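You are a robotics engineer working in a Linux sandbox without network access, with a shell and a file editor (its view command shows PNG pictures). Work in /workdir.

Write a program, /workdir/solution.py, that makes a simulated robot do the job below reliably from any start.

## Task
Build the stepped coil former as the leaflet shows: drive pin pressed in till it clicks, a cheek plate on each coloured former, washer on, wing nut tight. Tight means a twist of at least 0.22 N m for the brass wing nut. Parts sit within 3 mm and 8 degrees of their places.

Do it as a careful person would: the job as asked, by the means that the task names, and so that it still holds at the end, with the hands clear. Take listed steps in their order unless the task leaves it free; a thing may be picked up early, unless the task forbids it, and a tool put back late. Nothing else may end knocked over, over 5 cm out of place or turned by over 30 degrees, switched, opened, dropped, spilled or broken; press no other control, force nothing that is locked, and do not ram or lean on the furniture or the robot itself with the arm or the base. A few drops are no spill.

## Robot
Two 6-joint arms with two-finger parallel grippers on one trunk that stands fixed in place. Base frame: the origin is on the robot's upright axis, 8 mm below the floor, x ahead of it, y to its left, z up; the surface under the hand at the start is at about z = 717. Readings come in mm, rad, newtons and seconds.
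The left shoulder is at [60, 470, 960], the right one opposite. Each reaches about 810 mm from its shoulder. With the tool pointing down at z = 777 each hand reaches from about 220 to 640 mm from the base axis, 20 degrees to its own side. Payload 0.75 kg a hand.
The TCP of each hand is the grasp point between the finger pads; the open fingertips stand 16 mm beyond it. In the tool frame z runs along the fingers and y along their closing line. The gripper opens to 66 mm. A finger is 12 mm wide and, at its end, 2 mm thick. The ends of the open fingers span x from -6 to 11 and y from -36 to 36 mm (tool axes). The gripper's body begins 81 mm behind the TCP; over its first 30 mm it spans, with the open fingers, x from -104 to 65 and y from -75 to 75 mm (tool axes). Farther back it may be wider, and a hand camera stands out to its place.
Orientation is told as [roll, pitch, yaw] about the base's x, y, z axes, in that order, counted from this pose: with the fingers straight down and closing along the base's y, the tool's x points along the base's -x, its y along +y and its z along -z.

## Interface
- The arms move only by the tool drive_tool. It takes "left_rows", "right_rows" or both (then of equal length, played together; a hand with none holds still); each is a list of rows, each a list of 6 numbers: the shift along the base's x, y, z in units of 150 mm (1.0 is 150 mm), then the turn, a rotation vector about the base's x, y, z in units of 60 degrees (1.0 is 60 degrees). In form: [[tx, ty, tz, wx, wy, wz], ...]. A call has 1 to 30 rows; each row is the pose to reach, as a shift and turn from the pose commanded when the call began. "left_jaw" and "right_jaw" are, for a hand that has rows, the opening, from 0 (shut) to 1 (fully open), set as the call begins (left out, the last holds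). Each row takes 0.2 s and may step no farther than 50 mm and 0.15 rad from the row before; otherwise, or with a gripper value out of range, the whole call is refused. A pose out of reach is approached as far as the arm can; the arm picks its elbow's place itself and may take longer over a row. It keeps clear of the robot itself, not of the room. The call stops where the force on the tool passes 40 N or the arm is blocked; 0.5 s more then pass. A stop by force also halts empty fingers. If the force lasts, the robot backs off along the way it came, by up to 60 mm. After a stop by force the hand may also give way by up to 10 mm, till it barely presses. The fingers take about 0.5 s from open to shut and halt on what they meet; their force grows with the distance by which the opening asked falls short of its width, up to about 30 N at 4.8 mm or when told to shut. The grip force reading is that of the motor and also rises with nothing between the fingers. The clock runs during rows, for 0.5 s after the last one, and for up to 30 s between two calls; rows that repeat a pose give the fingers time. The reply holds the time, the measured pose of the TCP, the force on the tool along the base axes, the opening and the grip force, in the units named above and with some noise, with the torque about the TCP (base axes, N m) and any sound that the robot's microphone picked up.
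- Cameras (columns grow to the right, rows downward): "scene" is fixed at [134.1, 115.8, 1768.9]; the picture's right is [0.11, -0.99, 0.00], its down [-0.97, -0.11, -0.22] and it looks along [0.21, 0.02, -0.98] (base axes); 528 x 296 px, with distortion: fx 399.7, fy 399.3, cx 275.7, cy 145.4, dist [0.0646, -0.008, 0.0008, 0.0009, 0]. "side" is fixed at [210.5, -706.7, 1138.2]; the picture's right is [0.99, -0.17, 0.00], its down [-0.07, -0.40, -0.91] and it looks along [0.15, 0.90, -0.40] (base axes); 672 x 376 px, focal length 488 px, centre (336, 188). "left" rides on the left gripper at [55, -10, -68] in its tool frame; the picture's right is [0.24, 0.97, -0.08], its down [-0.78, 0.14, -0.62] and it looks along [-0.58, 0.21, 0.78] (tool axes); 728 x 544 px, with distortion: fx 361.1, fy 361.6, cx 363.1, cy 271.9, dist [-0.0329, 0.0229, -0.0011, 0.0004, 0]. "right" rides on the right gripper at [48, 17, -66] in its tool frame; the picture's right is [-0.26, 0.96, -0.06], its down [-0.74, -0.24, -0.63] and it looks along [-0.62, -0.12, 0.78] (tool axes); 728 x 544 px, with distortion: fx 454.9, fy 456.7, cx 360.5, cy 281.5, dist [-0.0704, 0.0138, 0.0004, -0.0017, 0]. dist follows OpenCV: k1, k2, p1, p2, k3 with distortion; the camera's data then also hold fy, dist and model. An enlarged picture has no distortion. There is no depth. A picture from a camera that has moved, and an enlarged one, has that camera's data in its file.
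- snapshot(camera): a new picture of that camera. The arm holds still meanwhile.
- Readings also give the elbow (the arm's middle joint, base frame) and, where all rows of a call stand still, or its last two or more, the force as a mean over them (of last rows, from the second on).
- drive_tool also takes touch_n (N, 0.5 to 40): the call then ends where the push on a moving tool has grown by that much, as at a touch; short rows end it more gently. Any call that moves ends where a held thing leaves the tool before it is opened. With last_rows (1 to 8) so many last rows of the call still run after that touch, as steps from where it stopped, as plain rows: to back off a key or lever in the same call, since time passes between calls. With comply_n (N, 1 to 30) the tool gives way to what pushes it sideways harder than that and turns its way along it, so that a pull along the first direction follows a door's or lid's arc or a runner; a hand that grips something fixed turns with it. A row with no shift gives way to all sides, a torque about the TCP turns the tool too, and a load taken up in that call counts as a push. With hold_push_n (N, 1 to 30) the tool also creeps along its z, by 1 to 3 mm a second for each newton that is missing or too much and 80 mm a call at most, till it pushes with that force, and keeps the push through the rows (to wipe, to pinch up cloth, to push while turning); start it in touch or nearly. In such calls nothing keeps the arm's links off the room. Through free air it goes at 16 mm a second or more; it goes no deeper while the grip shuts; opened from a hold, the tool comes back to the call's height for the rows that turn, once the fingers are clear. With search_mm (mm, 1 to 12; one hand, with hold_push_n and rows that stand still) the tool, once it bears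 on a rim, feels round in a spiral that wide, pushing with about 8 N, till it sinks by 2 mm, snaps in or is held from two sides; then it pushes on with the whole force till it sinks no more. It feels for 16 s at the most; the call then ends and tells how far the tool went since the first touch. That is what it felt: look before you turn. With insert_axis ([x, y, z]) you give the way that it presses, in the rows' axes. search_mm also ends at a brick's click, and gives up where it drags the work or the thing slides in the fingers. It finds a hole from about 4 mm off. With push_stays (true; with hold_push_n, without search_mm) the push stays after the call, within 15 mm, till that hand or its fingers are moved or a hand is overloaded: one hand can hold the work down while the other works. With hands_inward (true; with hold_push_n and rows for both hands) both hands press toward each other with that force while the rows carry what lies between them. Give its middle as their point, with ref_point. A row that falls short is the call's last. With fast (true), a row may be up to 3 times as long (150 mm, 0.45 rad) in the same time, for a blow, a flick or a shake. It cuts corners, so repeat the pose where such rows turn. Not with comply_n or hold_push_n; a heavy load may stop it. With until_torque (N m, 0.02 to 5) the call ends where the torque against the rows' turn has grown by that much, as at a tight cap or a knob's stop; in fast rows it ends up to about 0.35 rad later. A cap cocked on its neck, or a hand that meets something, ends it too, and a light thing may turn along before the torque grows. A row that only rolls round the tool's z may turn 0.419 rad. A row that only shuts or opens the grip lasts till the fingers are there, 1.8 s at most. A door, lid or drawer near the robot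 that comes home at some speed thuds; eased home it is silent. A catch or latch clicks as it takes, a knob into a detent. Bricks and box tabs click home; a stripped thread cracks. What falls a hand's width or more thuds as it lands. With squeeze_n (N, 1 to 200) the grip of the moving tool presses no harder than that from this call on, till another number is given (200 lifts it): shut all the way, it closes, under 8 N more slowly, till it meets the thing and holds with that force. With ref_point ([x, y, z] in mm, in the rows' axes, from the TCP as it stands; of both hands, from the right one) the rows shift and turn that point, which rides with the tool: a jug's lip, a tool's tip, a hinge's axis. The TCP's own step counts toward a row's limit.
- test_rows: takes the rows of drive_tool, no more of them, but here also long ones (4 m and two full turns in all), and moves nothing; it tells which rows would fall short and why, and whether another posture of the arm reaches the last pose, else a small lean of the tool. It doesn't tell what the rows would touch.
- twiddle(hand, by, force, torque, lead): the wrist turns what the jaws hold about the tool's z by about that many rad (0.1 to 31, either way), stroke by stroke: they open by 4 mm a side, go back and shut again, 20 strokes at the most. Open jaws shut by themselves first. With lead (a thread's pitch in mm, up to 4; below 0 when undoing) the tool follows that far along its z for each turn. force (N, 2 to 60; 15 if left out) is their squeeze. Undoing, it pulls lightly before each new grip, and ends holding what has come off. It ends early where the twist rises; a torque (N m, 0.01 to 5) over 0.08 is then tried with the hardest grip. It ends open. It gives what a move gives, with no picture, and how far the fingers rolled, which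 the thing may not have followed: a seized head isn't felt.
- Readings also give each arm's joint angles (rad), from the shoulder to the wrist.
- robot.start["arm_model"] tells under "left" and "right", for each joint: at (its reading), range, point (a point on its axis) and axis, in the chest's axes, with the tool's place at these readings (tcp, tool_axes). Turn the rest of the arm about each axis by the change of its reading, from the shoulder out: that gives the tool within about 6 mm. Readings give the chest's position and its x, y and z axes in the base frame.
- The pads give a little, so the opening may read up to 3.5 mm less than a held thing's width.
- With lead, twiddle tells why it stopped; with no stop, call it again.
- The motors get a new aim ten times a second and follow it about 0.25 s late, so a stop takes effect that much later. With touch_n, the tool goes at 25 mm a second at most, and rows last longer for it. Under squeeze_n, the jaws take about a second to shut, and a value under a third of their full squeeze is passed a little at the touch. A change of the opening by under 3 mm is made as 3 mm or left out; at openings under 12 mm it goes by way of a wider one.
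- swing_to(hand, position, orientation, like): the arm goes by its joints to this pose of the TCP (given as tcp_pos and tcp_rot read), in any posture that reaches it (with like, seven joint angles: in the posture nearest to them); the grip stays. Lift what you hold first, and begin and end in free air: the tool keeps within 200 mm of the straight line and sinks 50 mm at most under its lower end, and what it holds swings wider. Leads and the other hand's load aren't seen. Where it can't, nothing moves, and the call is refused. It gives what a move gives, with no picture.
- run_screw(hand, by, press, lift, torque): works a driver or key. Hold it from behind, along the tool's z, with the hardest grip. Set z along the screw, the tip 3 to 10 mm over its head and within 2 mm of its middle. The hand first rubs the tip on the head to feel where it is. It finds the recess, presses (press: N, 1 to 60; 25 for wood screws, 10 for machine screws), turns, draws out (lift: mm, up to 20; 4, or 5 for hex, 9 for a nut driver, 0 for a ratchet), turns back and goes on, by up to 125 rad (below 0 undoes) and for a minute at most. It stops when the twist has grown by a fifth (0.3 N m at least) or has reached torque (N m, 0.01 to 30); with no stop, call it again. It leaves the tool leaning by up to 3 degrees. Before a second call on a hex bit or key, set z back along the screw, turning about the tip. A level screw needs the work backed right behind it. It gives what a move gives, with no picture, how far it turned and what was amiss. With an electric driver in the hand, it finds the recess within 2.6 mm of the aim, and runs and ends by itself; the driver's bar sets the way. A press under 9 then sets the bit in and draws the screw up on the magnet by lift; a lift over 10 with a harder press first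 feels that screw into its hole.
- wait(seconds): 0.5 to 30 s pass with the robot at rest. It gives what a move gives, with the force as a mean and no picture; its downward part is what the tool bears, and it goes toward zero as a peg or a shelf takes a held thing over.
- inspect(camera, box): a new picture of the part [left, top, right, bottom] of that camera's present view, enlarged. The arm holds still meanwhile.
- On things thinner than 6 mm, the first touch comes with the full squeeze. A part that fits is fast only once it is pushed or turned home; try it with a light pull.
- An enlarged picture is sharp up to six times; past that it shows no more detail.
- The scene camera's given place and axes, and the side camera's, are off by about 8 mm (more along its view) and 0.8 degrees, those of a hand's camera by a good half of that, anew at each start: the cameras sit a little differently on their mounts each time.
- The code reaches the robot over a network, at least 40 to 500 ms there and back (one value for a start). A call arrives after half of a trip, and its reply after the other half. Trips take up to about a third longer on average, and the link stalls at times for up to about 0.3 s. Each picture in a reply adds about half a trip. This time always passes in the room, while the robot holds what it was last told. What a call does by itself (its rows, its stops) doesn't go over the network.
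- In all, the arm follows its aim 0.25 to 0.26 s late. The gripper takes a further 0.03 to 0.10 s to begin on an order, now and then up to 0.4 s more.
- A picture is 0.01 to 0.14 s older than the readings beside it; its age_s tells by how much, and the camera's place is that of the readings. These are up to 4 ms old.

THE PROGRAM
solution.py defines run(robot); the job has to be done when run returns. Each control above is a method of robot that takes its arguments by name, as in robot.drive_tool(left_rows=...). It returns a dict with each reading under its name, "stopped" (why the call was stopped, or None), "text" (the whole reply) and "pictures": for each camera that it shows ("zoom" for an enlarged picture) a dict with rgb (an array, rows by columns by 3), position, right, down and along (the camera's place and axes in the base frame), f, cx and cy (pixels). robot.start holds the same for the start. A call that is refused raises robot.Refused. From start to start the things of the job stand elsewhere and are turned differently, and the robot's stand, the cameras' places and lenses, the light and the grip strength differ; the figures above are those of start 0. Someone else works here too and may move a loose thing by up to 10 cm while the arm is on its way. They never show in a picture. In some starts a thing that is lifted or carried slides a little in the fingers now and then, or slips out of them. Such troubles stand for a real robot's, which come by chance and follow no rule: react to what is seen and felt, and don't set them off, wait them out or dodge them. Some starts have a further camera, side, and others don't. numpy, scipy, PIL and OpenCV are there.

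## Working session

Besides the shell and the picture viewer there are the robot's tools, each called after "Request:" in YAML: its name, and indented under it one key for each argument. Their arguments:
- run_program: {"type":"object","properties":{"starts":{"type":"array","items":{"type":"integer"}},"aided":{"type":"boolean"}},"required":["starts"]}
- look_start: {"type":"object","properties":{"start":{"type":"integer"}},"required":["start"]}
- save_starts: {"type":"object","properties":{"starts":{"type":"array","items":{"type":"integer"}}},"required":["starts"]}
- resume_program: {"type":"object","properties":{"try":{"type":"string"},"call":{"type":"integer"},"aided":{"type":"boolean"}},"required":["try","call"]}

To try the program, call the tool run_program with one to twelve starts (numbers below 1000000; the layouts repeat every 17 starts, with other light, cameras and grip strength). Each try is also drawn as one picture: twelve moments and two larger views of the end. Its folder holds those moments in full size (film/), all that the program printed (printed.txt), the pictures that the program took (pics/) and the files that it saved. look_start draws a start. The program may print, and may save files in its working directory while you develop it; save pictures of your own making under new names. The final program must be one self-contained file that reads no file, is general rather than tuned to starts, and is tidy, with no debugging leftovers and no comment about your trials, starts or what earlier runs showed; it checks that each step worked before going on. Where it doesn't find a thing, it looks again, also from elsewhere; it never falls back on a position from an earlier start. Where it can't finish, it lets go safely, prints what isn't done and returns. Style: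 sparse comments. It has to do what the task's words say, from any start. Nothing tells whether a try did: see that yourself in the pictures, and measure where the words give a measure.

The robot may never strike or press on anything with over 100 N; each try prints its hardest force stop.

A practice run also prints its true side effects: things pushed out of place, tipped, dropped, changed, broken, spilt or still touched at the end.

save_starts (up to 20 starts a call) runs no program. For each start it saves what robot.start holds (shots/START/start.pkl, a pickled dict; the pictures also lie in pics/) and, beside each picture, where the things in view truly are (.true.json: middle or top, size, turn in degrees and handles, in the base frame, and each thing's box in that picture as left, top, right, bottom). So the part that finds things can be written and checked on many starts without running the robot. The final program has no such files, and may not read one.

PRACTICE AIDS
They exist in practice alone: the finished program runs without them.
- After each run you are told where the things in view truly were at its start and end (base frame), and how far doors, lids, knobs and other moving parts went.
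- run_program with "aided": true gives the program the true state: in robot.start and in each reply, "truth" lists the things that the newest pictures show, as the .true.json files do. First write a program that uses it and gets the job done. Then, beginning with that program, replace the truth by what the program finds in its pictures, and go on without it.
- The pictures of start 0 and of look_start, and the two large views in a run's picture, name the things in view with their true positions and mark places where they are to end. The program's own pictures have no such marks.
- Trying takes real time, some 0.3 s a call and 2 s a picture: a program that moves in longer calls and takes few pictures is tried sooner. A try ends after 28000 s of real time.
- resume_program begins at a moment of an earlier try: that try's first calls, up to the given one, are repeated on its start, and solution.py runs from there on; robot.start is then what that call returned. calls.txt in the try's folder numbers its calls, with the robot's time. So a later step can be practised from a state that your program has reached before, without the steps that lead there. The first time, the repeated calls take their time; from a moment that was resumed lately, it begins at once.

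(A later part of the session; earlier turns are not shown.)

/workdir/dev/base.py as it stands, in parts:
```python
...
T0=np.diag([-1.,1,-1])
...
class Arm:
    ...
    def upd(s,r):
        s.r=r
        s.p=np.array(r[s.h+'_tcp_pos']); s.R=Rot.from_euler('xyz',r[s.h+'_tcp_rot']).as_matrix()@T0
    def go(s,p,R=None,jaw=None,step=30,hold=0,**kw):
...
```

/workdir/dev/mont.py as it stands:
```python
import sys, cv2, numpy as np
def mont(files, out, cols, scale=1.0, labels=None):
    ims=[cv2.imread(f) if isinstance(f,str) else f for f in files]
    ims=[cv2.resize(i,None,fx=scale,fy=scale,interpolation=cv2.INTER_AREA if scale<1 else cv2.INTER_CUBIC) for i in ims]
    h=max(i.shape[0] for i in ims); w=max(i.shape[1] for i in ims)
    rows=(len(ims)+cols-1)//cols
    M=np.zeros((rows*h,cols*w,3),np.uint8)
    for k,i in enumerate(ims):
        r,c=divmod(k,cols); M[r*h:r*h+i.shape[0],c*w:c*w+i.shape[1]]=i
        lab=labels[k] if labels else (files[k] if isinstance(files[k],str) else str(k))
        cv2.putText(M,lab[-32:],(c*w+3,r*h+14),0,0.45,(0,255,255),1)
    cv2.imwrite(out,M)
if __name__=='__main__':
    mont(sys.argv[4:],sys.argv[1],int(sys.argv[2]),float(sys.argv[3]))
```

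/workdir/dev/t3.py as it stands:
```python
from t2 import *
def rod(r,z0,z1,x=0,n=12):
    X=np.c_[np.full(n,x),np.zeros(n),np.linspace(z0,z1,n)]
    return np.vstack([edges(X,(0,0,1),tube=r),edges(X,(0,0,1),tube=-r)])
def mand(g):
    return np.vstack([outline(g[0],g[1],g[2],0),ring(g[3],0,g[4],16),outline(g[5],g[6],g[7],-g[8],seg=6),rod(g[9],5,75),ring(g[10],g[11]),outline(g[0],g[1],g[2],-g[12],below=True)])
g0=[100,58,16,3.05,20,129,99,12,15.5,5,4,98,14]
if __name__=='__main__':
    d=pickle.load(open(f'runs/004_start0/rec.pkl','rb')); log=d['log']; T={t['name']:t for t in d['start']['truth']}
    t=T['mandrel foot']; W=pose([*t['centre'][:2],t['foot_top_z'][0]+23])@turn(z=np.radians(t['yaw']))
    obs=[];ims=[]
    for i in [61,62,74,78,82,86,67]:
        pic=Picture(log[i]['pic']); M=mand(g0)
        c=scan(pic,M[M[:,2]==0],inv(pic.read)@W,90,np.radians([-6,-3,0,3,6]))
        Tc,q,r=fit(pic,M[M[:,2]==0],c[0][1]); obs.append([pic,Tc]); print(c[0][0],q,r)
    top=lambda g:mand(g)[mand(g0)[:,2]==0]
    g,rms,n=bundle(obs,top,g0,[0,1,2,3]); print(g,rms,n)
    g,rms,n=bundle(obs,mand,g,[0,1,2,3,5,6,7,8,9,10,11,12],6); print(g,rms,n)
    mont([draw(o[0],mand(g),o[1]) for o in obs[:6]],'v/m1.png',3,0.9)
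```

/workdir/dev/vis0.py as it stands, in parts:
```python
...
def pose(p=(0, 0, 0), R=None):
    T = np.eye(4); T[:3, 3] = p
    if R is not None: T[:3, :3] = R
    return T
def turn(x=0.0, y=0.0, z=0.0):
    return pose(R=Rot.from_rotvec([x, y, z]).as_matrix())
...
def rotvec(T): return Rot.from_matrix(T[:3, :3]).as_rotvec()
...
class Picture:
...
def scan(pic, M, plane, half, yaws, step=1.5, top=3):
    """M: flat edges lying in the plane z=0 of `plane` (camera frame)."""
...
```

View /workdir/v/m1.png

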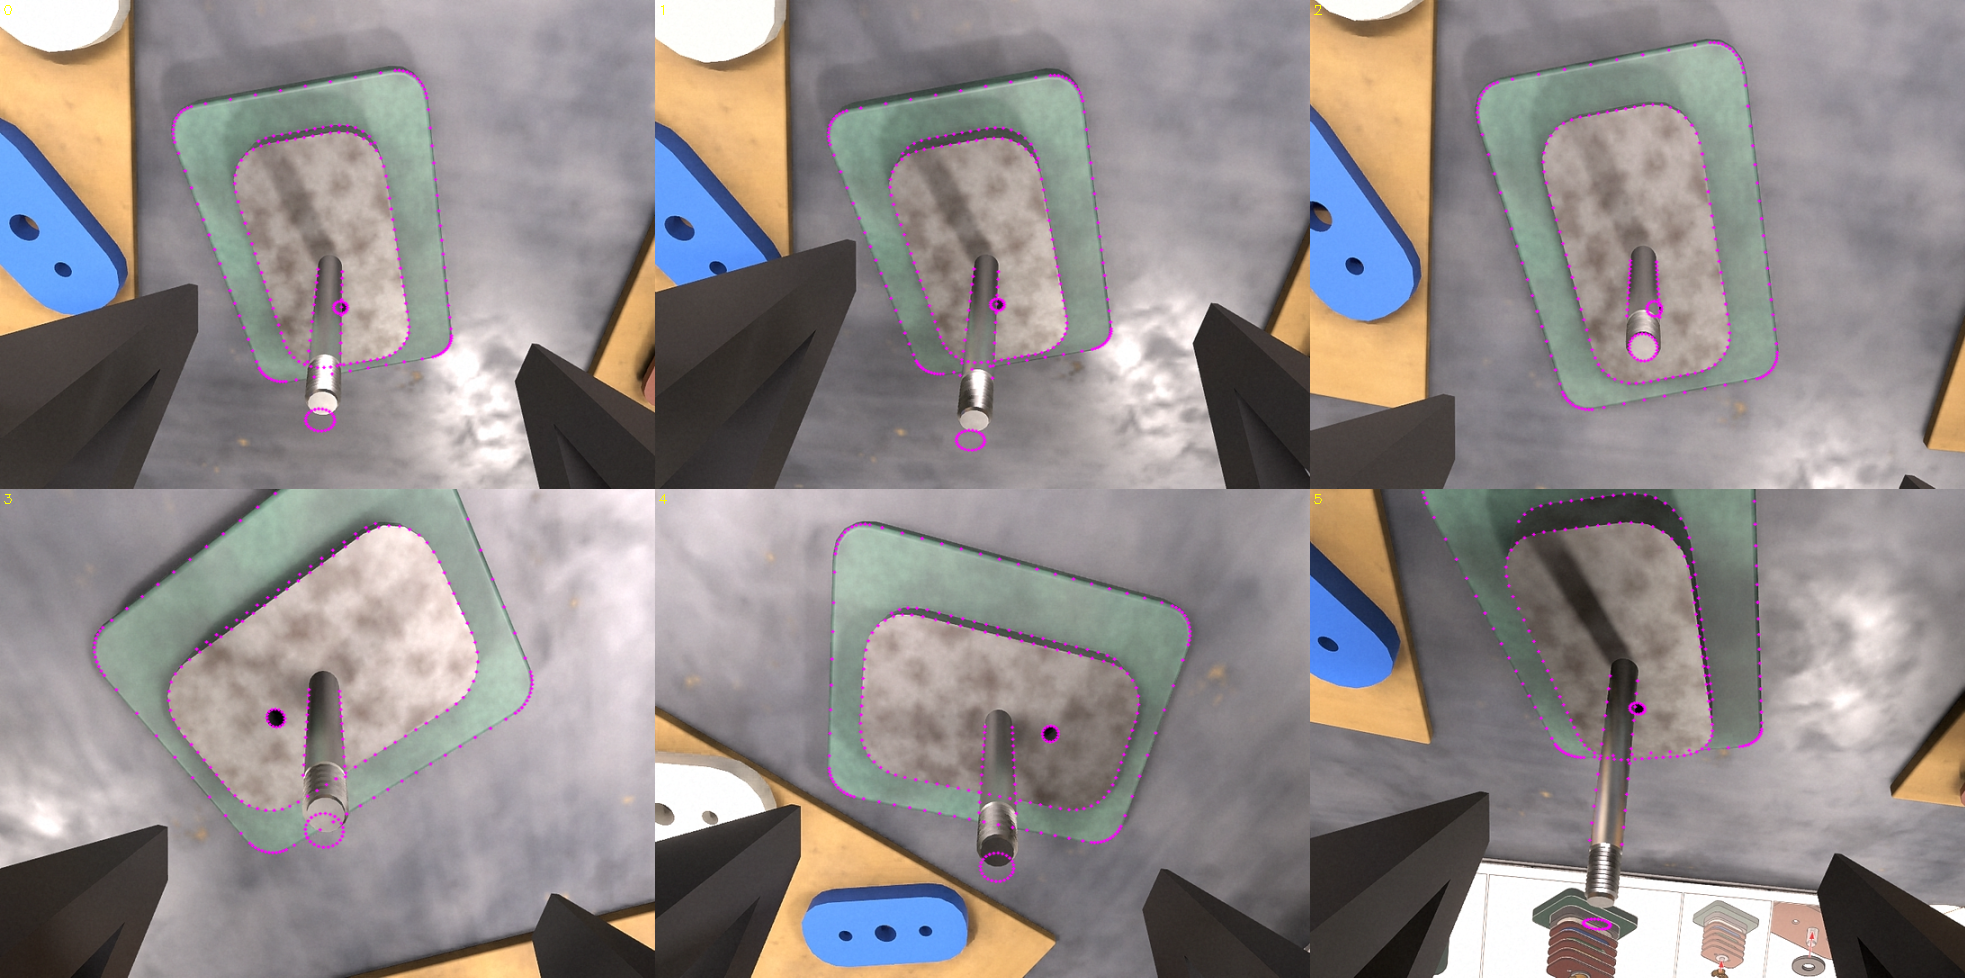

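```bash
cd /workdir; sed -i 's/^g0=.*/g0=[100,58,16,3.05,20,129,99,12,15.5,5,4,98,14]/' dev/t3.py; python3 dev/t3.py | tail -1
cat > dev/t4.py <<'E'
from t3 import *
import sys
M=mand([100,58,16,3.05,20,129,99,11.6,15.5,5,3.9,98,14]); M=M[M[:,2]!=-15.5]
for run,s,c,yaw in (('004_start0',0.953,(371,133,717),21),('004_start5',0.99,(442,8,703),-138)):
    d=pickle.load(open(f'runs/{run}/rec.pkl','rb')); log=d['log']
    W=pose([*c[:2],c[2]+28*s])@turn(z=np.radians(yaw))
    for i in range(58,87) if s<.97 else list(range(21,48)):
        e=log[i]
        if e['tag']!='mand': continue
        pic=Picture(e['pic'])
        cs=scan(pic,M[M[:,2]==0],inv(pic.read)@W,90,np.radians([-6,-3,0,3,6]))
        Tc,q,r=fit(pic,M[M[:,2]==0],cs[0][1]); Tc,q,r=fit(pic,M,Tc,(12,6,3,3))
        Tc[:3,3]*=s
        tool=pose(e['p'],e['R']); true=W@inv(Tc)@inv(pic.read)@tool
        print(i,e['cp'],e['p']-e['cp'],'true-read',true[:3,3]-e['p'],np.degrees(rotvec(true@inv(tool))),round(q,2),round(r,2),np.array(e['r'][e['h']+'_joint angles'])[[0,1,3,4,5,6]])
E
python3 dev/t4.py
```

```text
[100.04  58.03  16.03   3.08  20.   128.48  98.24  11.17  15.65   5.     3.93  95.71  14.07] 0.4436299335725559 1681
58 [361. 133. 877.] [-0.1  5.5 -0.2] true-read [-1.59 -0.52  3.73] [-0.62  2.65 -0.92] 0.93 0.26 [ 0.84  0.43  1.6  -0.01  1.11  0.84]
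59 [381. 133. 877.] [-4.3  2.3  0.3] true-read [-1.98 -0.47  3.27] [-0.74  2.46 -0.92] 0.91 0.25 [ 0.82  0.47  1.53 -0.01  1.15  0.82]
60 [361. 133. 877.] [ 1.   1.8 -5.5] true-read [-1.51 -0.25  3.6 ] [-0.7   2.64 -0.9 ] 0.94 0.26 [ 0.84  0.45  1.58 -0.01  1.13  0.84]
61 [341. 133. 877.] [ 1.1  2.1 -4.9] true-read [-1.32 -0.04  4.05] [-0.6   2.82 -0.93] 0.92 0.27 [ 0.87  0.41  1.64 -0.01  1.1   0.88]
62 [321. 133. 877.] [ 0.6  3.2 -3.1] true-read [-1.17  0.02  4.94] [-0.49  2.96 -0.9 ] 0.94 0.3 [ 0.91  0.37  1.71 -0.01  1.08  0.91]
63 [341. 133. 877.] [-4.3  2.4  1. ] true-read [-1.32  0.12  4.42] [-0.58  2.82 -0.93] 0.94 0.32 [ 0.88  0.39  1.66 -0.01  1.1   0.89]
64 [361. 133. 877.] [-4.6  2.3  1.6] true-read [-1.64 -0.11  3.55] [-0.66  2.68 -0.93] 0.96 0.26 [ 0.85  0.42  1.6  -0.01  1.12  0.85]
65 [361. 153. 877.] [-4.2 -0.1 -5. ] true-read [-1.38 -0.91  3.76] [-0.49  2.72 -0.88] 0.96 0.34 [ 0.82  0.4   1.66 -0.01  1.1   0.83]
66 [361. 173. 877.] [-3.6 -0.6 -3.3] true-read [-3.25 -0.67  3.05] [-0.65  1.92 -0.71] 0.83 0.21 [ 0.79  0.36  1.72 -0.01  1.07  0.79]
67 [361. 153. 877.] [-2.3  5.3  0.7] true-read [-1.59 -1.02  3.48] [-0.42  2.63 -0.82] 0.98 0.37 [ 0.81  0.38  1.67 -0.01  1.09  0.81]
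68 [361. 133. 877.] [-2.4  5.2  0.4] true-read [-1.3  -0.36  3.51] [-0.62  2.64 -0.89] 0.95 0.27 [ 0.84  0.42  1.6  -0.01  1.12  0.84]
69 [361. 113. 877.] [-2.4  4.2 -0.1] true-read [-1.94  0.34  3.96] [-0.84  2.67 -0.87] 0.89 0.29 [ 0.87  0.47  1.52 -0.01  1.15  0.87]
70 [361.  93. 877.] [-2.1  4.8 -0.9] true-read [-1.86  0.79  4.25] [-1.02  2.67 -0.86] 0.94 0.32 [ 0.9   0.52  1.44 -0.01  1.19  0.9 ]
71 [361. 113. 877.] [-3.9 -0.4 -7.9] true-read [-1.59  0.27  3.93] [-0.89  2.7  -0.85] 0.87 0.27 [ 0.88  0.5   1.51 -0.01  1.15  0.89]
72 [361. 133. 877.] [-3.2  0.2 -7.3] true-read [-1.65 -0.17  3.86] [-0.7  2.7 -0.9] 0.93 0.35 [ 0.85  0.45  1.58 -0.01  1.12  0.85]
73 [361. 133. 917.] [-5.3  2.5 -9.7] true-read [-1.6  -0.32  3.7 ] [-0.72  2.59 -1.01] 0.94 0.24 [ 0.85  0.4   1.53 -0.01  1.24  0.85]
74 [361. 133. 957.] [ -3.8   0.8 -10.2] true-read [-1.8  -0.13  3.41] [-0.77  2.5  -1.16] 0.94 0.22 [ 0.85  0.37  1.45 -0.01  1.35  0.85]
75 [361. 133. 917.] [-2.2 -1.2  3.6] true-read [-1.98  0.04  3.75] [-0.73  2.48 -1.08] 0.93 0.2 [ 0.85  0.38  1.52 -0.01  1.24  0.85]
76 [361. 133. 877.] [-1.9 -1.1  3.4] true-read [-1.75 -0.08  3.62] [-0.67  2.61 -0.92] 0.92 0.27 [ 0.85  0.43  1.59 -0.01  1.12  0.85]
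77 [371. 133. 877.] [-5.7  1.9  0. ] true-read [ 0.47 -0.79  3.24] [-1.13  2.4  -0.79] 0.94 0.24 [ 0.84  0.45  1.56 -0.02  1.14  1.44]
78 [371. 133. 877.] [-4.6  2.7 -0.2] true-read [ 2.54 -0.08  2.87] [-1.36  1.95 -0.86] 0.94 0.36 [ 0.84  0.46  1.55 -0.02  1.15  2.04]
79 [371. 133. 877.] [-2.9 -0.6  0.2] true-read [ 0.56 -0.79  3.26] [-1.14  2.33 -0.79] 0.94 0.25 [ 0.84  0.46  1.55 -0.02  1.14  1.44]
80 [371. 133. 877.] [-3.3  0.7 -2.9] true-read [-1.83 -0.28  3.4 ] [-0.71  2.59 -0.94] 0.89 0.24 [ 0.83  0.46  1.56 -0.01  1.13  0.84]
81 [371. 133. 877.] [-3.2  0.6 -2.9] true-read [-3.21  1.15  3.4 ] [-0.27  2.54 -0.89] 0.96 0.33 [0.83 0.46 1.56 0.01 1.13 0.23]
82 [371. 133. 877.] [-5.2  2.1 -3. ] true-read [-3.8   3.5   3.49] [ 0.13  2.29 -0.82] 0.95 0.25 [ 0.83  0.46  1.56  0.01  1.14 -0.39]
83 [371. 133. 877.] [-3.6  1.6 -2.9] true-read [-3.35  1.25  3.79] [-0.27  2.53 -0.89] 0.97 0.32 [0.83 0.46 1.56 0.01 1.13 0.2 ]
84 [371. 133. 877.] [-1.1  3.5 -2.8] true-read [-1.78 -0.74  3.57] [-0.7   2.55 -0.89] 0.9 0.24 [ 0.83  0.46  1.56 -0.01  1.13  0.82]
86 [311. 133. 867.] [ 1.2  1.8 -2.5] true-read [-2.78  3.76 -1.49] [0.7  1.4  0.11] 0.88 0.3 [ 1.14  0.28  1.98 -0.67  0.79  1.59]
21 [504.   4. 862.] [-25.  -50.6  -3.4] true-read [-22.73  18.46  37.36] [-11.53   4.17  -3.97] 0.32 0.43 [ 0.79  1.18  0.26 -0.01  1.71  0.79]
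22 [524.   4. 862.] [-44.3 -50.4  -2.8] true-read [-32.61 -21.53 -31.74] [ 9.41 -8.31 -1.67] 0.31 0.46 [ 0.79  1.18  0.27 -0.01  1.71  0.79]
23 [504.   4. 862.] [-44.4 -50.7 -15.5] true-read [  2.51 -11.5    0.09] [-1.76  2.4  -2.55] 0.94 0.32 [ 0.82  1.02  0.61 -0.01  1.53  0.81]
24 [484.   4. 862.] [-43.5 -51.7 -16.7] true-read [  1.71 -13.01  -1.66] [-0.94  1.93 -2.65] 0.69 0.21 [ 0.84  0.93  0.79 -0.01  1.44  0.84]
25 [464.   4. 862.] [-43.5 -51.9 -13.7] true-read [  1.7  -13.2   -1.53] [-1.06  1.86 -2.7 ] 0.61 0.26 [ 0.87  0.86  0.92 -0.01  1.38  0.87]
26 [484.   4. 862.] [-47.  -49.5  -2.9] true-read [  3.24 -11.5    0.15] [-1.68  2.64 -2.75] 0.86 0.38 [ 0.85  0.9   0.82 -0.01  1.43  0.85]
27 [504.   4. 862.] [-45.8 -51.1  -3.3] true-read [  2.56 -11.24  -0.12] [-1.67  2.42 -2.58] 0.99 0.33 [ 0.82  0.98  0.65 -0.01  1.51  0.82]
28 [504.  24. 862.] [-44.7 -50.7  -3.6] true-read [  1.63 -13.39  -1.1 ] [-1.53  2.4  -2.33] 0.97 0.25 [ 0.84  1.19  0.25 -0.01  1.71  0.84]
29 [504.  44. 862.] [-44.7 -70.7  -3.6] true-read [  1.63 -13.39  -1.1 ] [-1.52  2.4  -2.33] 0.97 0.25 [ 0.84  1.19  0.25 -0.01  1.71  0.84]
30 [504.  24. 862.] [-49.  -70.4 -16.2] true-read [  2.59 -11.33   0.29] [-1.75  2.44 -2.6 ] 0.95 0.37 [ 0.82  1.    0.65 -0.01  1.51  0.83]
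31 [504.   4. 862.] [-49.  -70.6 -14.8] true-read [ 9.24 -5.09 33.96] [-7.72  8.42 -2.56] 0.5 0.54 [ 0.8   0.91  0.83 -0.01  1.42  0.8 ]
32 [504. -16. 862.] [-48.2 -70.8 -13.2] true-read [-18.56   5.2   25.03] [-5.88  3.53 -3.18] 0.31 0.46 [ 0.77  0.84  0.96 -0.01  1.36  0.78]
33 [504. -36. 862.] [-47.5 -70.1 -11.8] true-read [14.49 12.64 53.25] [-10.39  15.68  -1.45] 0.48 0.57 [ 0.74  0.78  1.07 -0.01  1.31  0.75]
34 [504. -16. 862.] [-46.1 -74.4  -1.6] true-read [-17.96   2.76  21.04] [-4.44  3.57 -3.05] 0.32 0.45 [ 0.76  0.81  0.98 -0.01  1.36  0.77]
35 [504.   4. 862.] [-46.1 -73.2  -1.9] true-read [-17.38   6.98  19.55] [-5.85  3.5  -3.48] 0.33 0.49 [ 0.79  0.88  0.85 -0.01  1.42  0.79]
36 [504.   4. 902.] [-45.  -72.5  -6.5] true-read [35.17 12.27 21.08] [-6.85 19.16 -2.16] 0.29 0.57 [ 0.79  0.88  0.73 -0.01  1.55  0.79]
37 [504.   4. 942.] [-43.7 -71.4  -2.3] true-read [-20.15  17.31  37.12] [-7.38  3.7  -3.17] 0.38 0.55 [ 0.79  0.89  0.56 -0.01  1.7   0.79]
38 [504.   4. 902.] [-43.9 -71.6 -14.4] true-read [ 3.74 36.91 28.42] [-14.2    9.69  -4.18] 0.28 0.48 [ 0.79  0.9   0.71 -0.01  1.55  0.79]
39 [504.   4. 862.] [-44.7 -71.5  -7.7] true-read [-16.66   6.4   19.65] [-5.77  3.74 -3.37] 0.35 0.56 [ 0.79  0.9   0.82 -0.01  1.43  0.79]
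40 [514.   4. 862.] [-48.  -68.8  -3.1] true-read [  5.72 -10.09  -1.07] [-1.33  1.78 -2.55] 0.77 0.25 [0.78 0.93 0.74 0.   1.47 0.18]
41 [514.   4. 862.] [-48.4 -69.9  -2.9] true-read [16.63  3.5  -1.43] [-4.97  4.65 -1.08] 0.59 0.54 [ 0.78  0.93  0.74  0.01  1.48 -0.42]
42 [514.   4. 862.] [-46.7 -70.3  -7.5] true-read [ 5.92 -9.93 -0.82] [-1.4   1.8  -2.56] 0.76 0.25 [0.78 0.93 0.76 0.01 1.46 0.17]
43 [514.   4. 862.] [-45.3 -73.   -7. ] true-read [-15.81   6.9   18.84] [-5.91  4.05 -3.2 ] 0.3 0.49 [ 0.78  0.93  0.76 -0.01  1.46  0.78]
44 [514.   4. 862.] [-44.8 -73.9  -4.3] true-read [-58.71  91.09 -41.86] [-28.52 -10.14  -6.83] 0.19 0.34 [ 0.78  0.93  0.75 -0.02  1.47  1.38]
45 [514.   4. 862.] [-44.3 -73.1  -2.7] true-read [ 5.04 24.94 80.35] [ 1.04  3.57 -2.73] 1.0 0.34 [ 0.78  0.95  0.71 -0.02  1.5   1.98]
46 [514.   4. 862.] [-43.7 -71.8  -6.7] true-read [-59.01  88.27 -38.09] [-26.71  -9.28  -6.48] 0.17 0.46 [ 0.78  0.95  0.72 -0.02  1.48  1.39]
47 [514.   4. 862.] [-47.8 -71.4 -15.6] true-read [-6.17 22.7  32.71] [-12.69   8.41  -4.07] 0.33 0.48 [ 0.78  0.95  0.75 -0.01  1.46  0.79]
```

```bash
cd /workdir; cat > dev/kin0.py <<'E'
class Chain:
    def __init__(self, m, chest=(0,0,960.)):
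        use = [i for i, a in enumerate(m['axis']) if np.any(a)]
        self.at = np.array(m['at'])[use]; self.range = np.array(m['range'])[use]
        self.point = np.array(m['point'])[use] + chest
        self.axis = np.array(m['axis'])[use]; self.axis/=np.linalg.norm(self.axis,axis=1)[:,None]
        self.tool = np.eye(4); self.tool[:3,3]=np.array(m['tcp'])+chest; self.tool[:3,:3]=Rot.from_matrix(np.array(m['tool_axes']).T).as_matrix()
    def fk(self, q, jac=False):
        T = np.eye(4); A=[];P=[]
        for a, p, d in zip(self.axis, self.point, q - self.at):
            A.append(T[:3,:3]@a); P.append(T[:3,:3]@p+T[:3,3])
            S = np.eye(4); S[:3,:3] = cv2.Rodrigues(a * d)[0]; S[:3,3] = p - S[:3,:3] @ p
            T = T @ S
        T = T @ self.tool
        if jac: return T, np.vstack([np.cross(A, T[:3,3]-np.array(P)).T, np.array(A).T])
        return T
    def ik(self, G, q):
        q=np.array(q,float)
        for _ in range(40):
            T,J=self.fk(q,True)
            e=np.r_[G[:3,3]-T[:3,3],Rot.from_matrix(G[:3,:3]@T[:3,:3].T).as_rotvec()]
            d=np.linalg.lstsq(J,e,rcond=1e-7)[0]; q+=d*min(1,0.3/(np.abs(d).max()+1e-12))
            if np.abs(d).max()<1e-7: break
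        return q
def P4(p,R):
    T=np.eye(4); T[:3,:3]=R; T[:3,3]=p; return T
E
cat dev/base.py dev/kin0.py > solution.py; cat >> solution.py <<'E'
def run(robot):
    L=Arm(robot,'left'); R=Arm(robot,'right'); ch=Chain(robot.start['arm_model']['left'])
    R.go([300,-400,1000],T0)
    L.go([400,110,900],T0,hold=2)
    qr=lambda: np.array(L.r['left_joint angles'])[[0,1,3,4,5,6]]
    qc=ch.ik(P4(L.cp,L.cR),qr()); log=[]
    def path(qs,tag):
        nonlocal qc
        A=ch.fk(qc); rows=[]
        for q in qs:
            B=ch.fk(q); rows.append([*map(float,(B[:3,3]-A[:3,3])/150),*map(float,Rot.from_matrix(B[:3,:3]@A[:3,:3].T).as_rotvec()/(np.pi/3))])
        L.upd(robot.drive_tool(left_rows=rows)); qc=qs[-1]
        T,J=ch.fk(qr(),True); J[:3]/=1000
        log.append((tag,qc.copy(),ch.ik(P4(L.p,L.R),qr()),qr(),J.T@np.r_[L.r['left_force'],L.r['left_ft_torque']],L.r['clock']))
    for k in range(5): path([qc],'still')
    for k in range(40): path([qc+0.001],'up')
    for k in range(6): path([qc],'still')
    for k in range(50): path([qc-0.001]*3,'dn')
    for k in range(6): path([qc],'still')
    for k in range(20): path([qc+0.003],'up3')
    q0=qc.copy(); rng=np.random.default_rng(0)
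    for k in range(12):
        q=q0+rng.normal(0,0.003,6); path([q-0.04,q-0.04,q-0.02,q-0.01,q-0.005,q-0.002,q,q],'oneway')
    for k in range(12):
        q=q0+rng.normal(0,0.003,6); path([q+0.025*(-0.88)**i for i in range(14)]+[q],'dither')
    for k in range(12):
        q=q0+rng.normal(0,0.003,6); path([q+(0.022-0.0015*(i//2))*(-1)**(i//2) for i in range(26)]+[q],'dither2')
    pickle.dump(log,open('j.pkl','wb'))
E
```

```text
(no output)
```

Request:
run_program:
  starts: [0]
  aided: true

```text
start 0: the program crashed; ended at 138 s after 132 calls; force stops 0; side effects: none; picture: runs/005_start0/film.png
truly, at the start (base frame, mm): mandrel foot middle [371.0, 133.0, 777.0], turned 21.0 degrees; white former middle [279.0, 23.0, 731.0], turned -151.0 degrees; brown cheek plate middle [357.0, 507.0, 737.0], turned 4.0 degrees; blue former middle [382.0, 17.0, 731.0], turned -143.0 degrees; brown cheek plate middle [364.0, 417.0, 737.0], turned 4.0 degrees; green former middle [308.0, -109.0, 731.0], turned -61.0 degrees; brown cheek plate middle [371.0, 326.0, 737.0], turned 4.0 degrees; yellow former middle [305.0, -230.0, 723.0], turned -146.0 degrees; brown cheek plate middle [228.0, 499.0, 737.0], turned 12.0 degrees; red former middle [362.0, -98.0, 731.0], turned 142.0 degrees; brown cheek plate middle [241.0, 407.0, 737.0], turned -176.0 degrees; wide washer middle [248.0, 317.0, 736.0], turned 92.0 degrees; drive pin middle [305.0, -175.0, 770.0], turned 123.0 degrees; brass wing nut middle [249.0, -136.0, 736.0], turned 75.0 degrees; former board middle [337.0, -76.0, 732.0], turned -92.0 degrees; cheek board middle [303.0, 412.0, 726.0], turned -86.0 degrees
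truly, at the end (base frame, mm): mandrel foot middle [371.0, 133.0, 777.0], turned 21.0 degrees; white former middle [279.0, 23.0, 731.0], turned -151.0 degrees; brown cheek plate middle [357.0, 507.0, 737.0], turned 4.0 degrees; blue former middle [382.0, 17.0, 731.0], turned -143.0 degrees; brown cheek plate middle [364.0, 417.0, 737.0], turned 4.0 degrees; green former middle [308.0, -109.0, 731.0], turned -61.0 degrees; brown cheek plate middle [371.0, 326.0, 737.0], turned 4.0 degrees; yellow former middle [305.0, -230.0, 723.0], turned -146.0 degrees; brown cheek plate middle [228.0, 499.0, 737.0], turned 12.0 degrees; red former middle [362.0, -98.0, 731.0], turned 142.0 degrees; brown cheek plate middle [241.0, 407.0, 737.0], turned -176.0 degrees; wide washer middle [248.0, 317.0, 736.0], turned 92.0 degrees; drive pin middle [305.0, -175.0, 770.0], turned 123.0 degrees; brass wing nut middle [249.0, -136.0, 736.0], turned 75.0 degrees; former board middle [337.0, -76.0, 732.0], turned -92.0 degrees; coil former leaflet middle [671.0, 139.0, 851.0], turned -86.0 degrees
Traceback (most recent call last):
  File "solution.py", line 94, in run
    q=q0+rng.normal(0,0.003,6); path([q-0.04,q-0.04,q-0.02,q-0.01,q-0.005,q-0.002,q,q],'oneway')
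                                ~~~~^^^^^^^^^^^^^^^^^^^^^^^^^^^^^^^^^^^^^^^^^^^^^^^^^^^^^^^^^^^^
  File "solution.py", line 83, in path
    L.upd(robot.drive_tool(left_rows=rows)); qc=qs[-1]
          ~~~~~~~~~~~~~~~~^^^^^^^^^^^^^^^^
Refused: row 1 steps farther than a row can; nothing moved
```

```bash
cd /workdir; d=$(ls -d runs/* | tail -1); python3 -c "import matplotlib; print(matplotlib.__version__)"; cat > dev/plot.py <<'E'
import numpy as np, cv2
def plot(panels,out,w=1800,h=170):
    im=np.full((h*len(panels),w,3),255,np.uint8); cols=[(200,0,0),(0,0,220),(0,150,0),(150,0,150),(0,140,200),(90,90,90)]
    for k,(name,ys) in enumerate(panels):
        lo=min(np.min(y) for y in ys); hi=max(np.max(y) for y in ys)+1e-9
        cv2.line(im,(0,h*k),(w,h*k),(0,0,0))
        Y=lambda v:(h*k+h-8-(np.asarray(v)-lo)/(hi-lo)*(h-16)).astype(int)
        if lo<0<hi: cv2.line(im,(0,int(Y(0))),(w,int(Y(0))),(190,190,190))
        for y,c in zip(ys,cols):
            p=np.c_[np.linspace(60,w-10,len(y)).astype(int),Y(y)]
            cv2.polylines(im,[p.astype(np.int32)],False,c,1,cv2.LINE_AA)
            for u in p: cv2.circle(im,tuple(map(int,u)),2,c,-1)
        cv2.putText(im,f'{hi:.3g} {name}',(0,h*k+14),0,0.45,(0,0,0)); cv2.putText(im,f'{lo:.3g}',(0,h*k+h-4),0,0.45,(0,0,0))
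    cv2.imwrite(out,im)
E
cd dev; python3 - ../$d <<'E'
import pickle,sys,numpy as np
from plot import plot
log=pickle.load(open(sys.argv[1]+'/j.pkl','rb'))
qc,q,qr,tau=[np.array([l[k] for l in log]) for k in(1,2,3,4)]
print((q-qr).mean(0)*1e3,(q-qr).std(0)*1e3)
pan=[]
for j in range(6):
    pan.append((f'j{j}',[(qc[:,j]-qc[0,j])*1e3,(q[:,j]-qc[0,j])*1e3,(q-qc)[:,j]*1e3]))
    A=np.c_[(q-qc)[:,j],np.ones(len(q))]; c=np.linalg.lstsq(A,tau[:,j],rcond=None)[0]; print(j,c,(tau[:,j]-A@c).std())
plot(pan,'../v/m1.png',h=200)
for t in('oneway','dither','dither2'):
    m=[l[0]==t for l in log]; print(t,((q-qc)[m].mean(0)*1e3).round(2),((q-qc)[m].std(0)*1e3).round(2))
E
```

```text
Traceback (most recent call last):
  File "<string>", line 1, in <module>
    import matplotlib; print(matplotlib.__version__)
    ^^^^^^^^^^^^^^^^^
ModuleNotFoundError: No module named 'matplotlib'
Traceback (most recent call last):
  File "<stdin>", line 3, in <module>
FileNotFoundError: [Errno 2] No such file or directory: '../runs/005_start0/j.pkl'
```

View /workdir/v/m1.png

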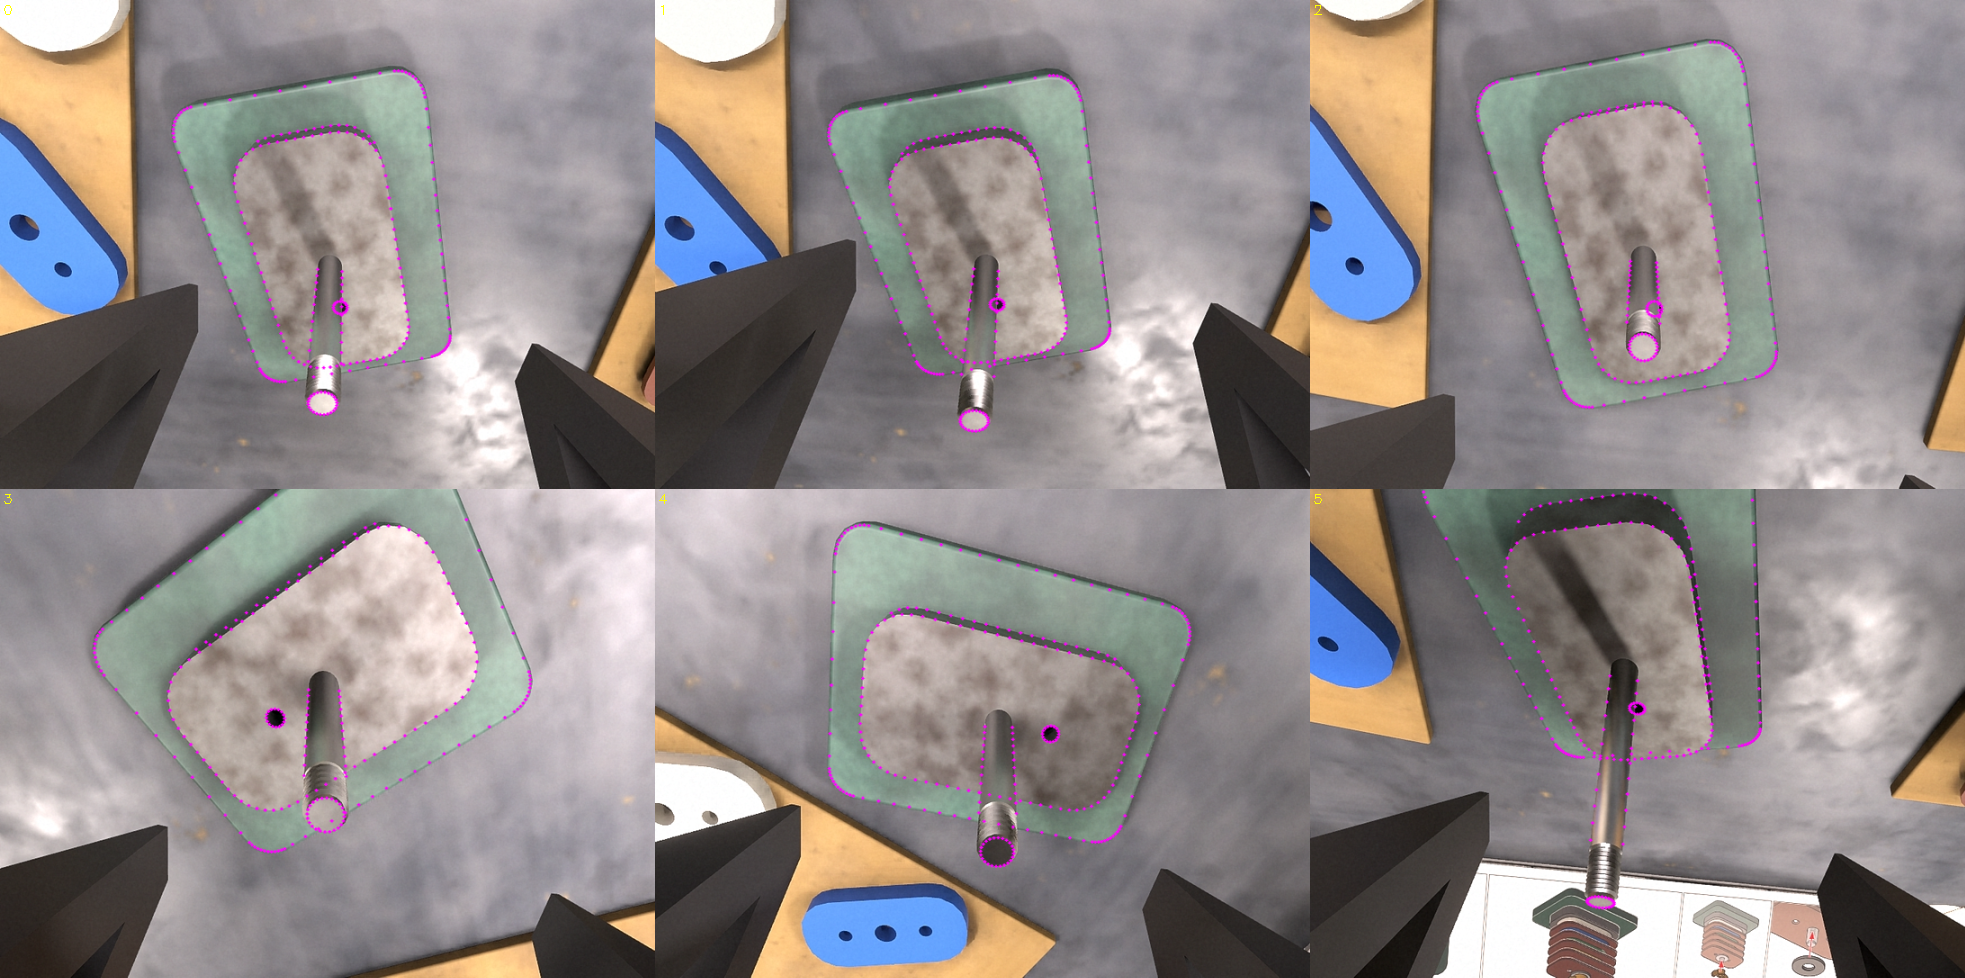

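```bash
cd /workdir; python3 - <<'E'
s=open('solution.py').read()
s=s.replace("path([q-0.04,q-0.04,q-0.02,q-0.01,q-0.005,q-0.002,q,q]","path([q-a*S for a in(.015,.03,.03,.02,.01,.005,.002,0,0)]")
s=s.replace("q0=qc.copy();","S=np.array([1,1,-1,1,1,1]); q0=qc.copy();")
s=s.replace("0.025*(-0.88)**i","S*0.022*(-0.88)**i").replace("(0.022-0.0015*(i//2))*","S*(0.02-0.0013*(i//2))*")
s=s.replace("        log.append((tag","        pickle.dump(log,open('j.pkl','wb'))\n        log.append((tag")
open('solution.py','w').write(s)
E
cat > dev/t5.py <<'E'
import pickle,sys,numpy as np
from plot import plot
log=pickle.load(open(sys.argv[1]+'/j.pkl','rb'))
qc,q,qr,tau=[np.array([l[k] for l in log]) for k in(1,2,3,4)]
print((q-qr).mean(0)*1e3,(q-qr).std(0)*1e3)
pan=[]
for j in range(6):
    pan.append((f'j{j}',[(qc[:,j]-qc[0,j])*1e3,(q[:,j]-qc[0,j])*1e3,(q-qc)[:,j]*1e3]))
    A=np.c_[(q-qc)[:,j],np.ones(len(q))]; c=np.linalg.lstsq(A,tau[:,j],rcond=None)[0]; print(j,c,(tau[:,j]-A@c).std())
plot(pan,'v/m1.png',h=200)
for t in sorted({l[0] for l in log}):
    m=[l[0]==t for l in log]; print(t,((q-qc)[m].mean(0)*1e3).round(2),((q-qc)[m].std(0)*1e3).round(2))
E
```

```text
(no output)
```

Request:
run_program:
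  starts: [0]
  aided: true

```text
start 0: the program ran to its end; ended at 279 s after 165 calls; force stops 0; side effects: none; picture: runs/006_start0/film.png
truly, at the start (base frame, mm): mandrel foot middle [371.0, 133.0, 777.0], turned 21.0 degrees; white former middle [279.0, 23.0, 731.0], turned -151.0 degrees; brown cheek plate middle [357.0, 507.0, 737.0], turned 4.0 degrees; blue former middle [382.0, 17.0, 731.0], turned -143.0 degrees; brown cheek plate middle [364.0, 417.0, 737.0], turned 4.0 degrees; green former middle [308.0, -109.0, 731.0], turned -61.0 degrees; brown cheek plate middle [371.0, 326.0, 737.0], turned 4.0 degrees; yellow former middle [305.0, -230.0, 723.0], turned -146.0 degrees; brown cheek plate middle [228.0, 499.0, 737.0], turned 12.0 degrees; red former middle [362.0, -98.0, 731.0], turned 142.0 degrees; brown cheek plate middle [241.0, 407.0, 737.0], turned -176.0 degrees; wide washer middle [248.0, 317.0, 736.0], turned 92.0 degrees; drive pin middle [305.0, -175.0, 770.0], turned 123.0 degrees; brass wing nut middle [249.0, -136.0, 736.0], turned 75.0 degrees; former board middle [337.0, -76.0, 732.0], turned -92.0 degrees; cheek board middle [303.0, 412.0, 726.0], turned -86.0 degrees
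truly, at the end (base frame, mm): mandrel foot middle [371.0, 133.0, 777.0], turned 21.0 degrees; white former middle [279.0, 23.0, 731.0], turned -151.0 degrees; brown cheek plate middle [357.0, 507.0, 737.0], turned 4.0 degrees; blue former middle [382.0, 17.0, 731.0], turned -143.0 degrees; brown cheek plate middle [364.0, 417.0, 737.0], turned 4.0 degrees; green former middle [308.0, -109.0, 731.0], turned -61.0 degrees; brown cheek plate middle [371.0, 326.0, 737.0], turned 4.0 degrees; yellow former middle [305.0, -230.0, 723.0], turned -146.0 degrees; brown cheek plate middle [228.0, 499.0, 737.0], turned 12.0 degrees; red former middle [362.0, -98.0, 731.0], turned 142.0 degrees; brown cheek plate middle [241.0, 407.0, 737.0], turned -176.0 degrees; wide washer middle [248.0, 317.0, 736.0], turned 92.0 degrees; drive pin middle [305.0, -175.0, 770.0], turned 123.0 degrees; brass wing nut middle [249.0, -136.0, 736.0], turned 75.0 degrees; former board middle [337.0, -76.0, 732.0], turned -92.0 degrees; coil former leaflet middle [671.0, 139.0, 851.0], turned -86.0 degrees
```

```bash
cd /workdir; python3 dev/t5.py $(ls -d runs/* | tail -1)
```

```text
[-0.13850988  0.17442154 -0.26507601  0.07056753  0.01479921 -0.07594653] [0.72457988 0.80118674 1.24874321 0.83202302 1.22374943 0.89964071]
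0 [24.14415112 -0.06539075] 0.24127010594041873
1 [56.93870578  0.43975667] 0.5390589926387107
2 [101.6665739   -1.46716878] 0.8919121215067388
3 [25.09497428  0.17377188] 0.1329193004311741
4 [57.50524185  0.64167129] 0.5688996531361596
5 [ 8.31608458 -0.03717631] 0.041478192644361166
dither [ 2.45  0.04 18.22 -9.1  -7.93  2.47] [1.55 2.33 2.74 1.56 1.4  1.33]
dither2 [ 2.49 -3.12 17.47 -7.1  -6.16  2.99] [1.2  2.09 3.13 1.97 3.42 2.53]
dn [ 7.97  6.66 21.38 -5.9  -7.41  9.43] [2.93 6.47 2.22 2.25 3.56 2.58]
oneway [ -3.28 -14.84  25.76 -13.14 -10.5   -0.47] [1.23 1.77 3.24 1.82 3.66 2.21]
still [ 1.000e+00 -1.870e+00  1.824e+01 -7.090e+00 -2.610e+00 -1.000e-02] [ 5.41 11.74  2.36  2.67  3.4   6.47]
up [ -3.53 -11.62  15.49  -8.03  -9.61  -0.34] [1.44 2.73 2.77 1.62 3.75 3.36]
up3 [ -3.33  -8.66  12.08 -10.55 -10.59  -2.3 ] [2.66 7.46 2.21 1.48 2.37 2.51]
```

View /workdir/v/m1.png

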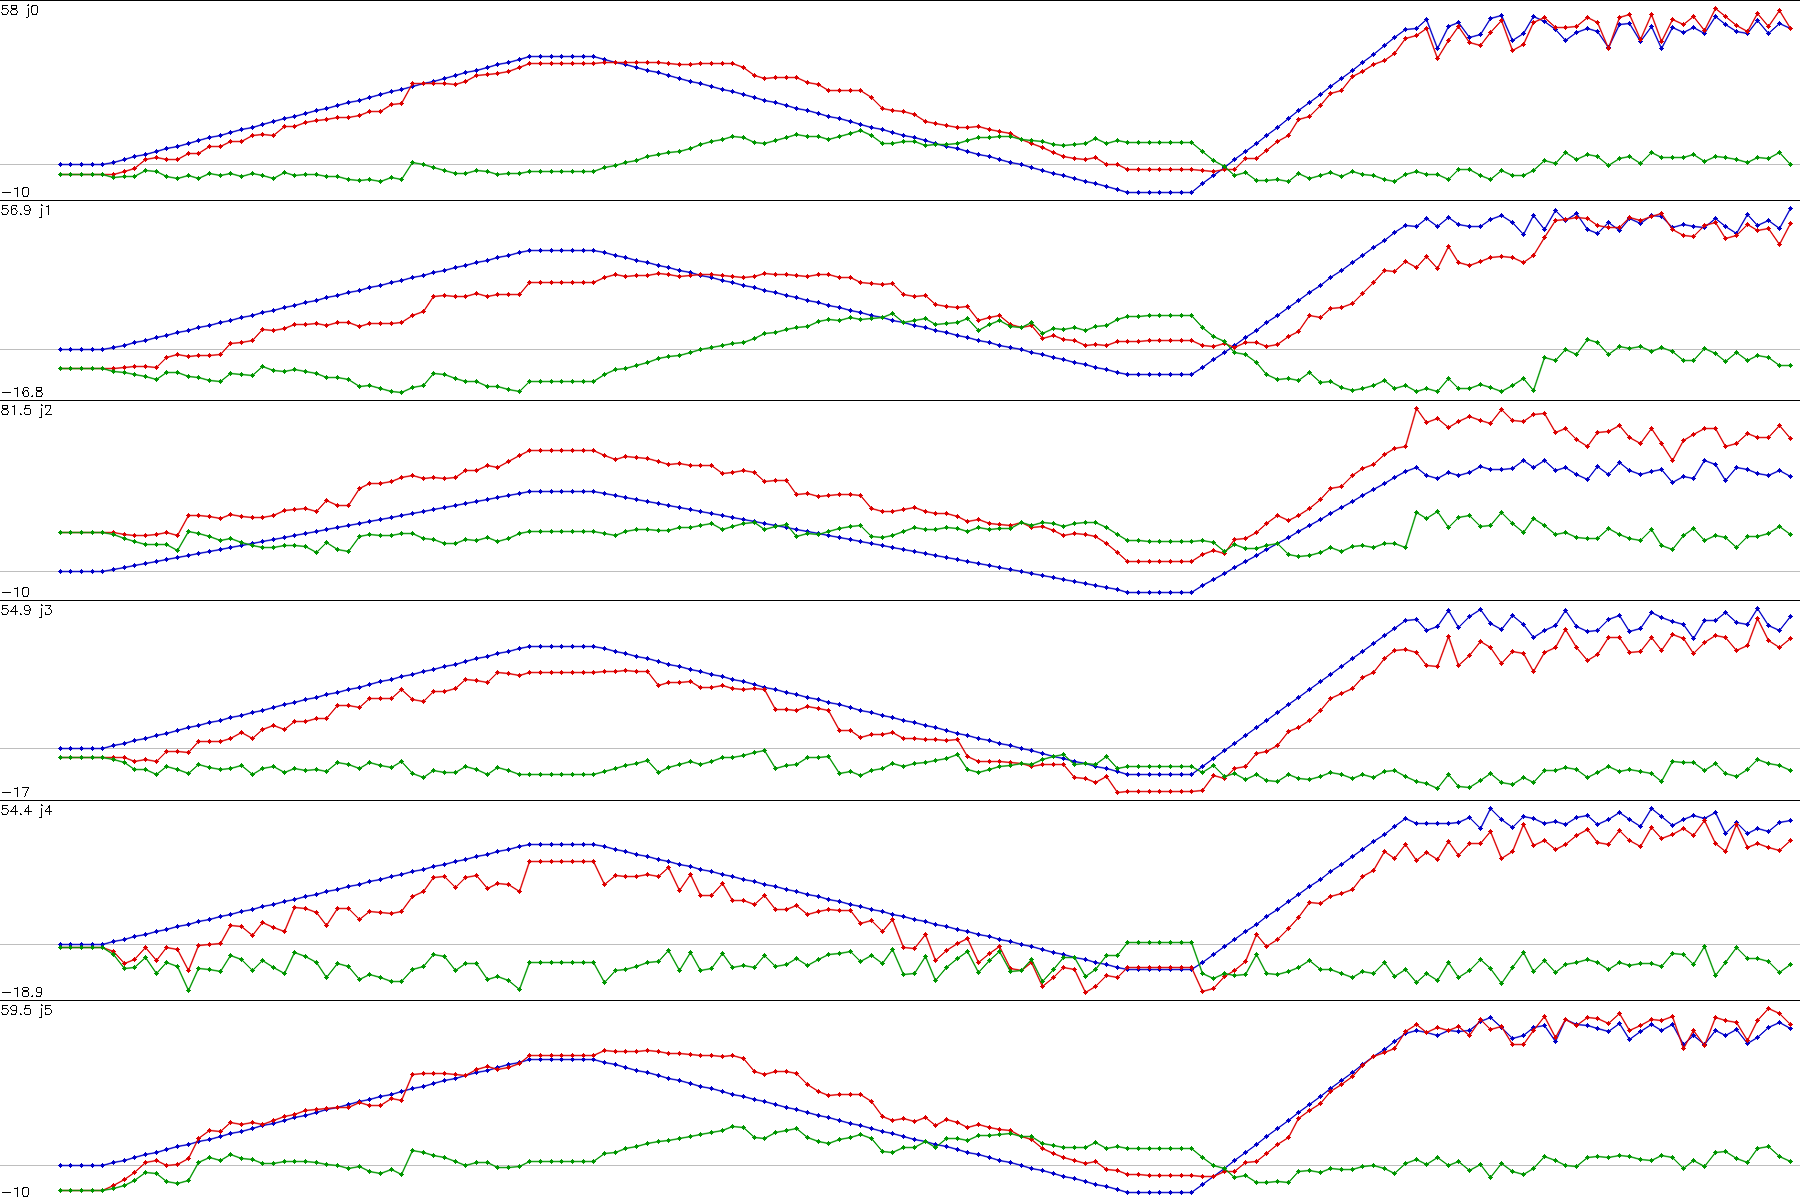

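```bash
cd /workdir; python3 - <<'E'
import sys; sys.path.insert(0,'dev')
import pickle,cv2,numpy as np
from mont import mont
d=pickle.load(open('runs/004_start0/rec.pkl','rb'))['log']
ims=[(255*(d[i]['pic']['rgb'][...,::-1]/255.)**0.6).astype(np.uint8) for i in (18,19,55,56)]
mont(ims,'v/m1.png',2,1)
print([d[i]['r'][d[i]['h']+'_width'] for i in (18,19,20,55,56,57)])
E
```

```text
[66.1, 33.0, 5.9, 66.1, 33.0, 5.9]
```

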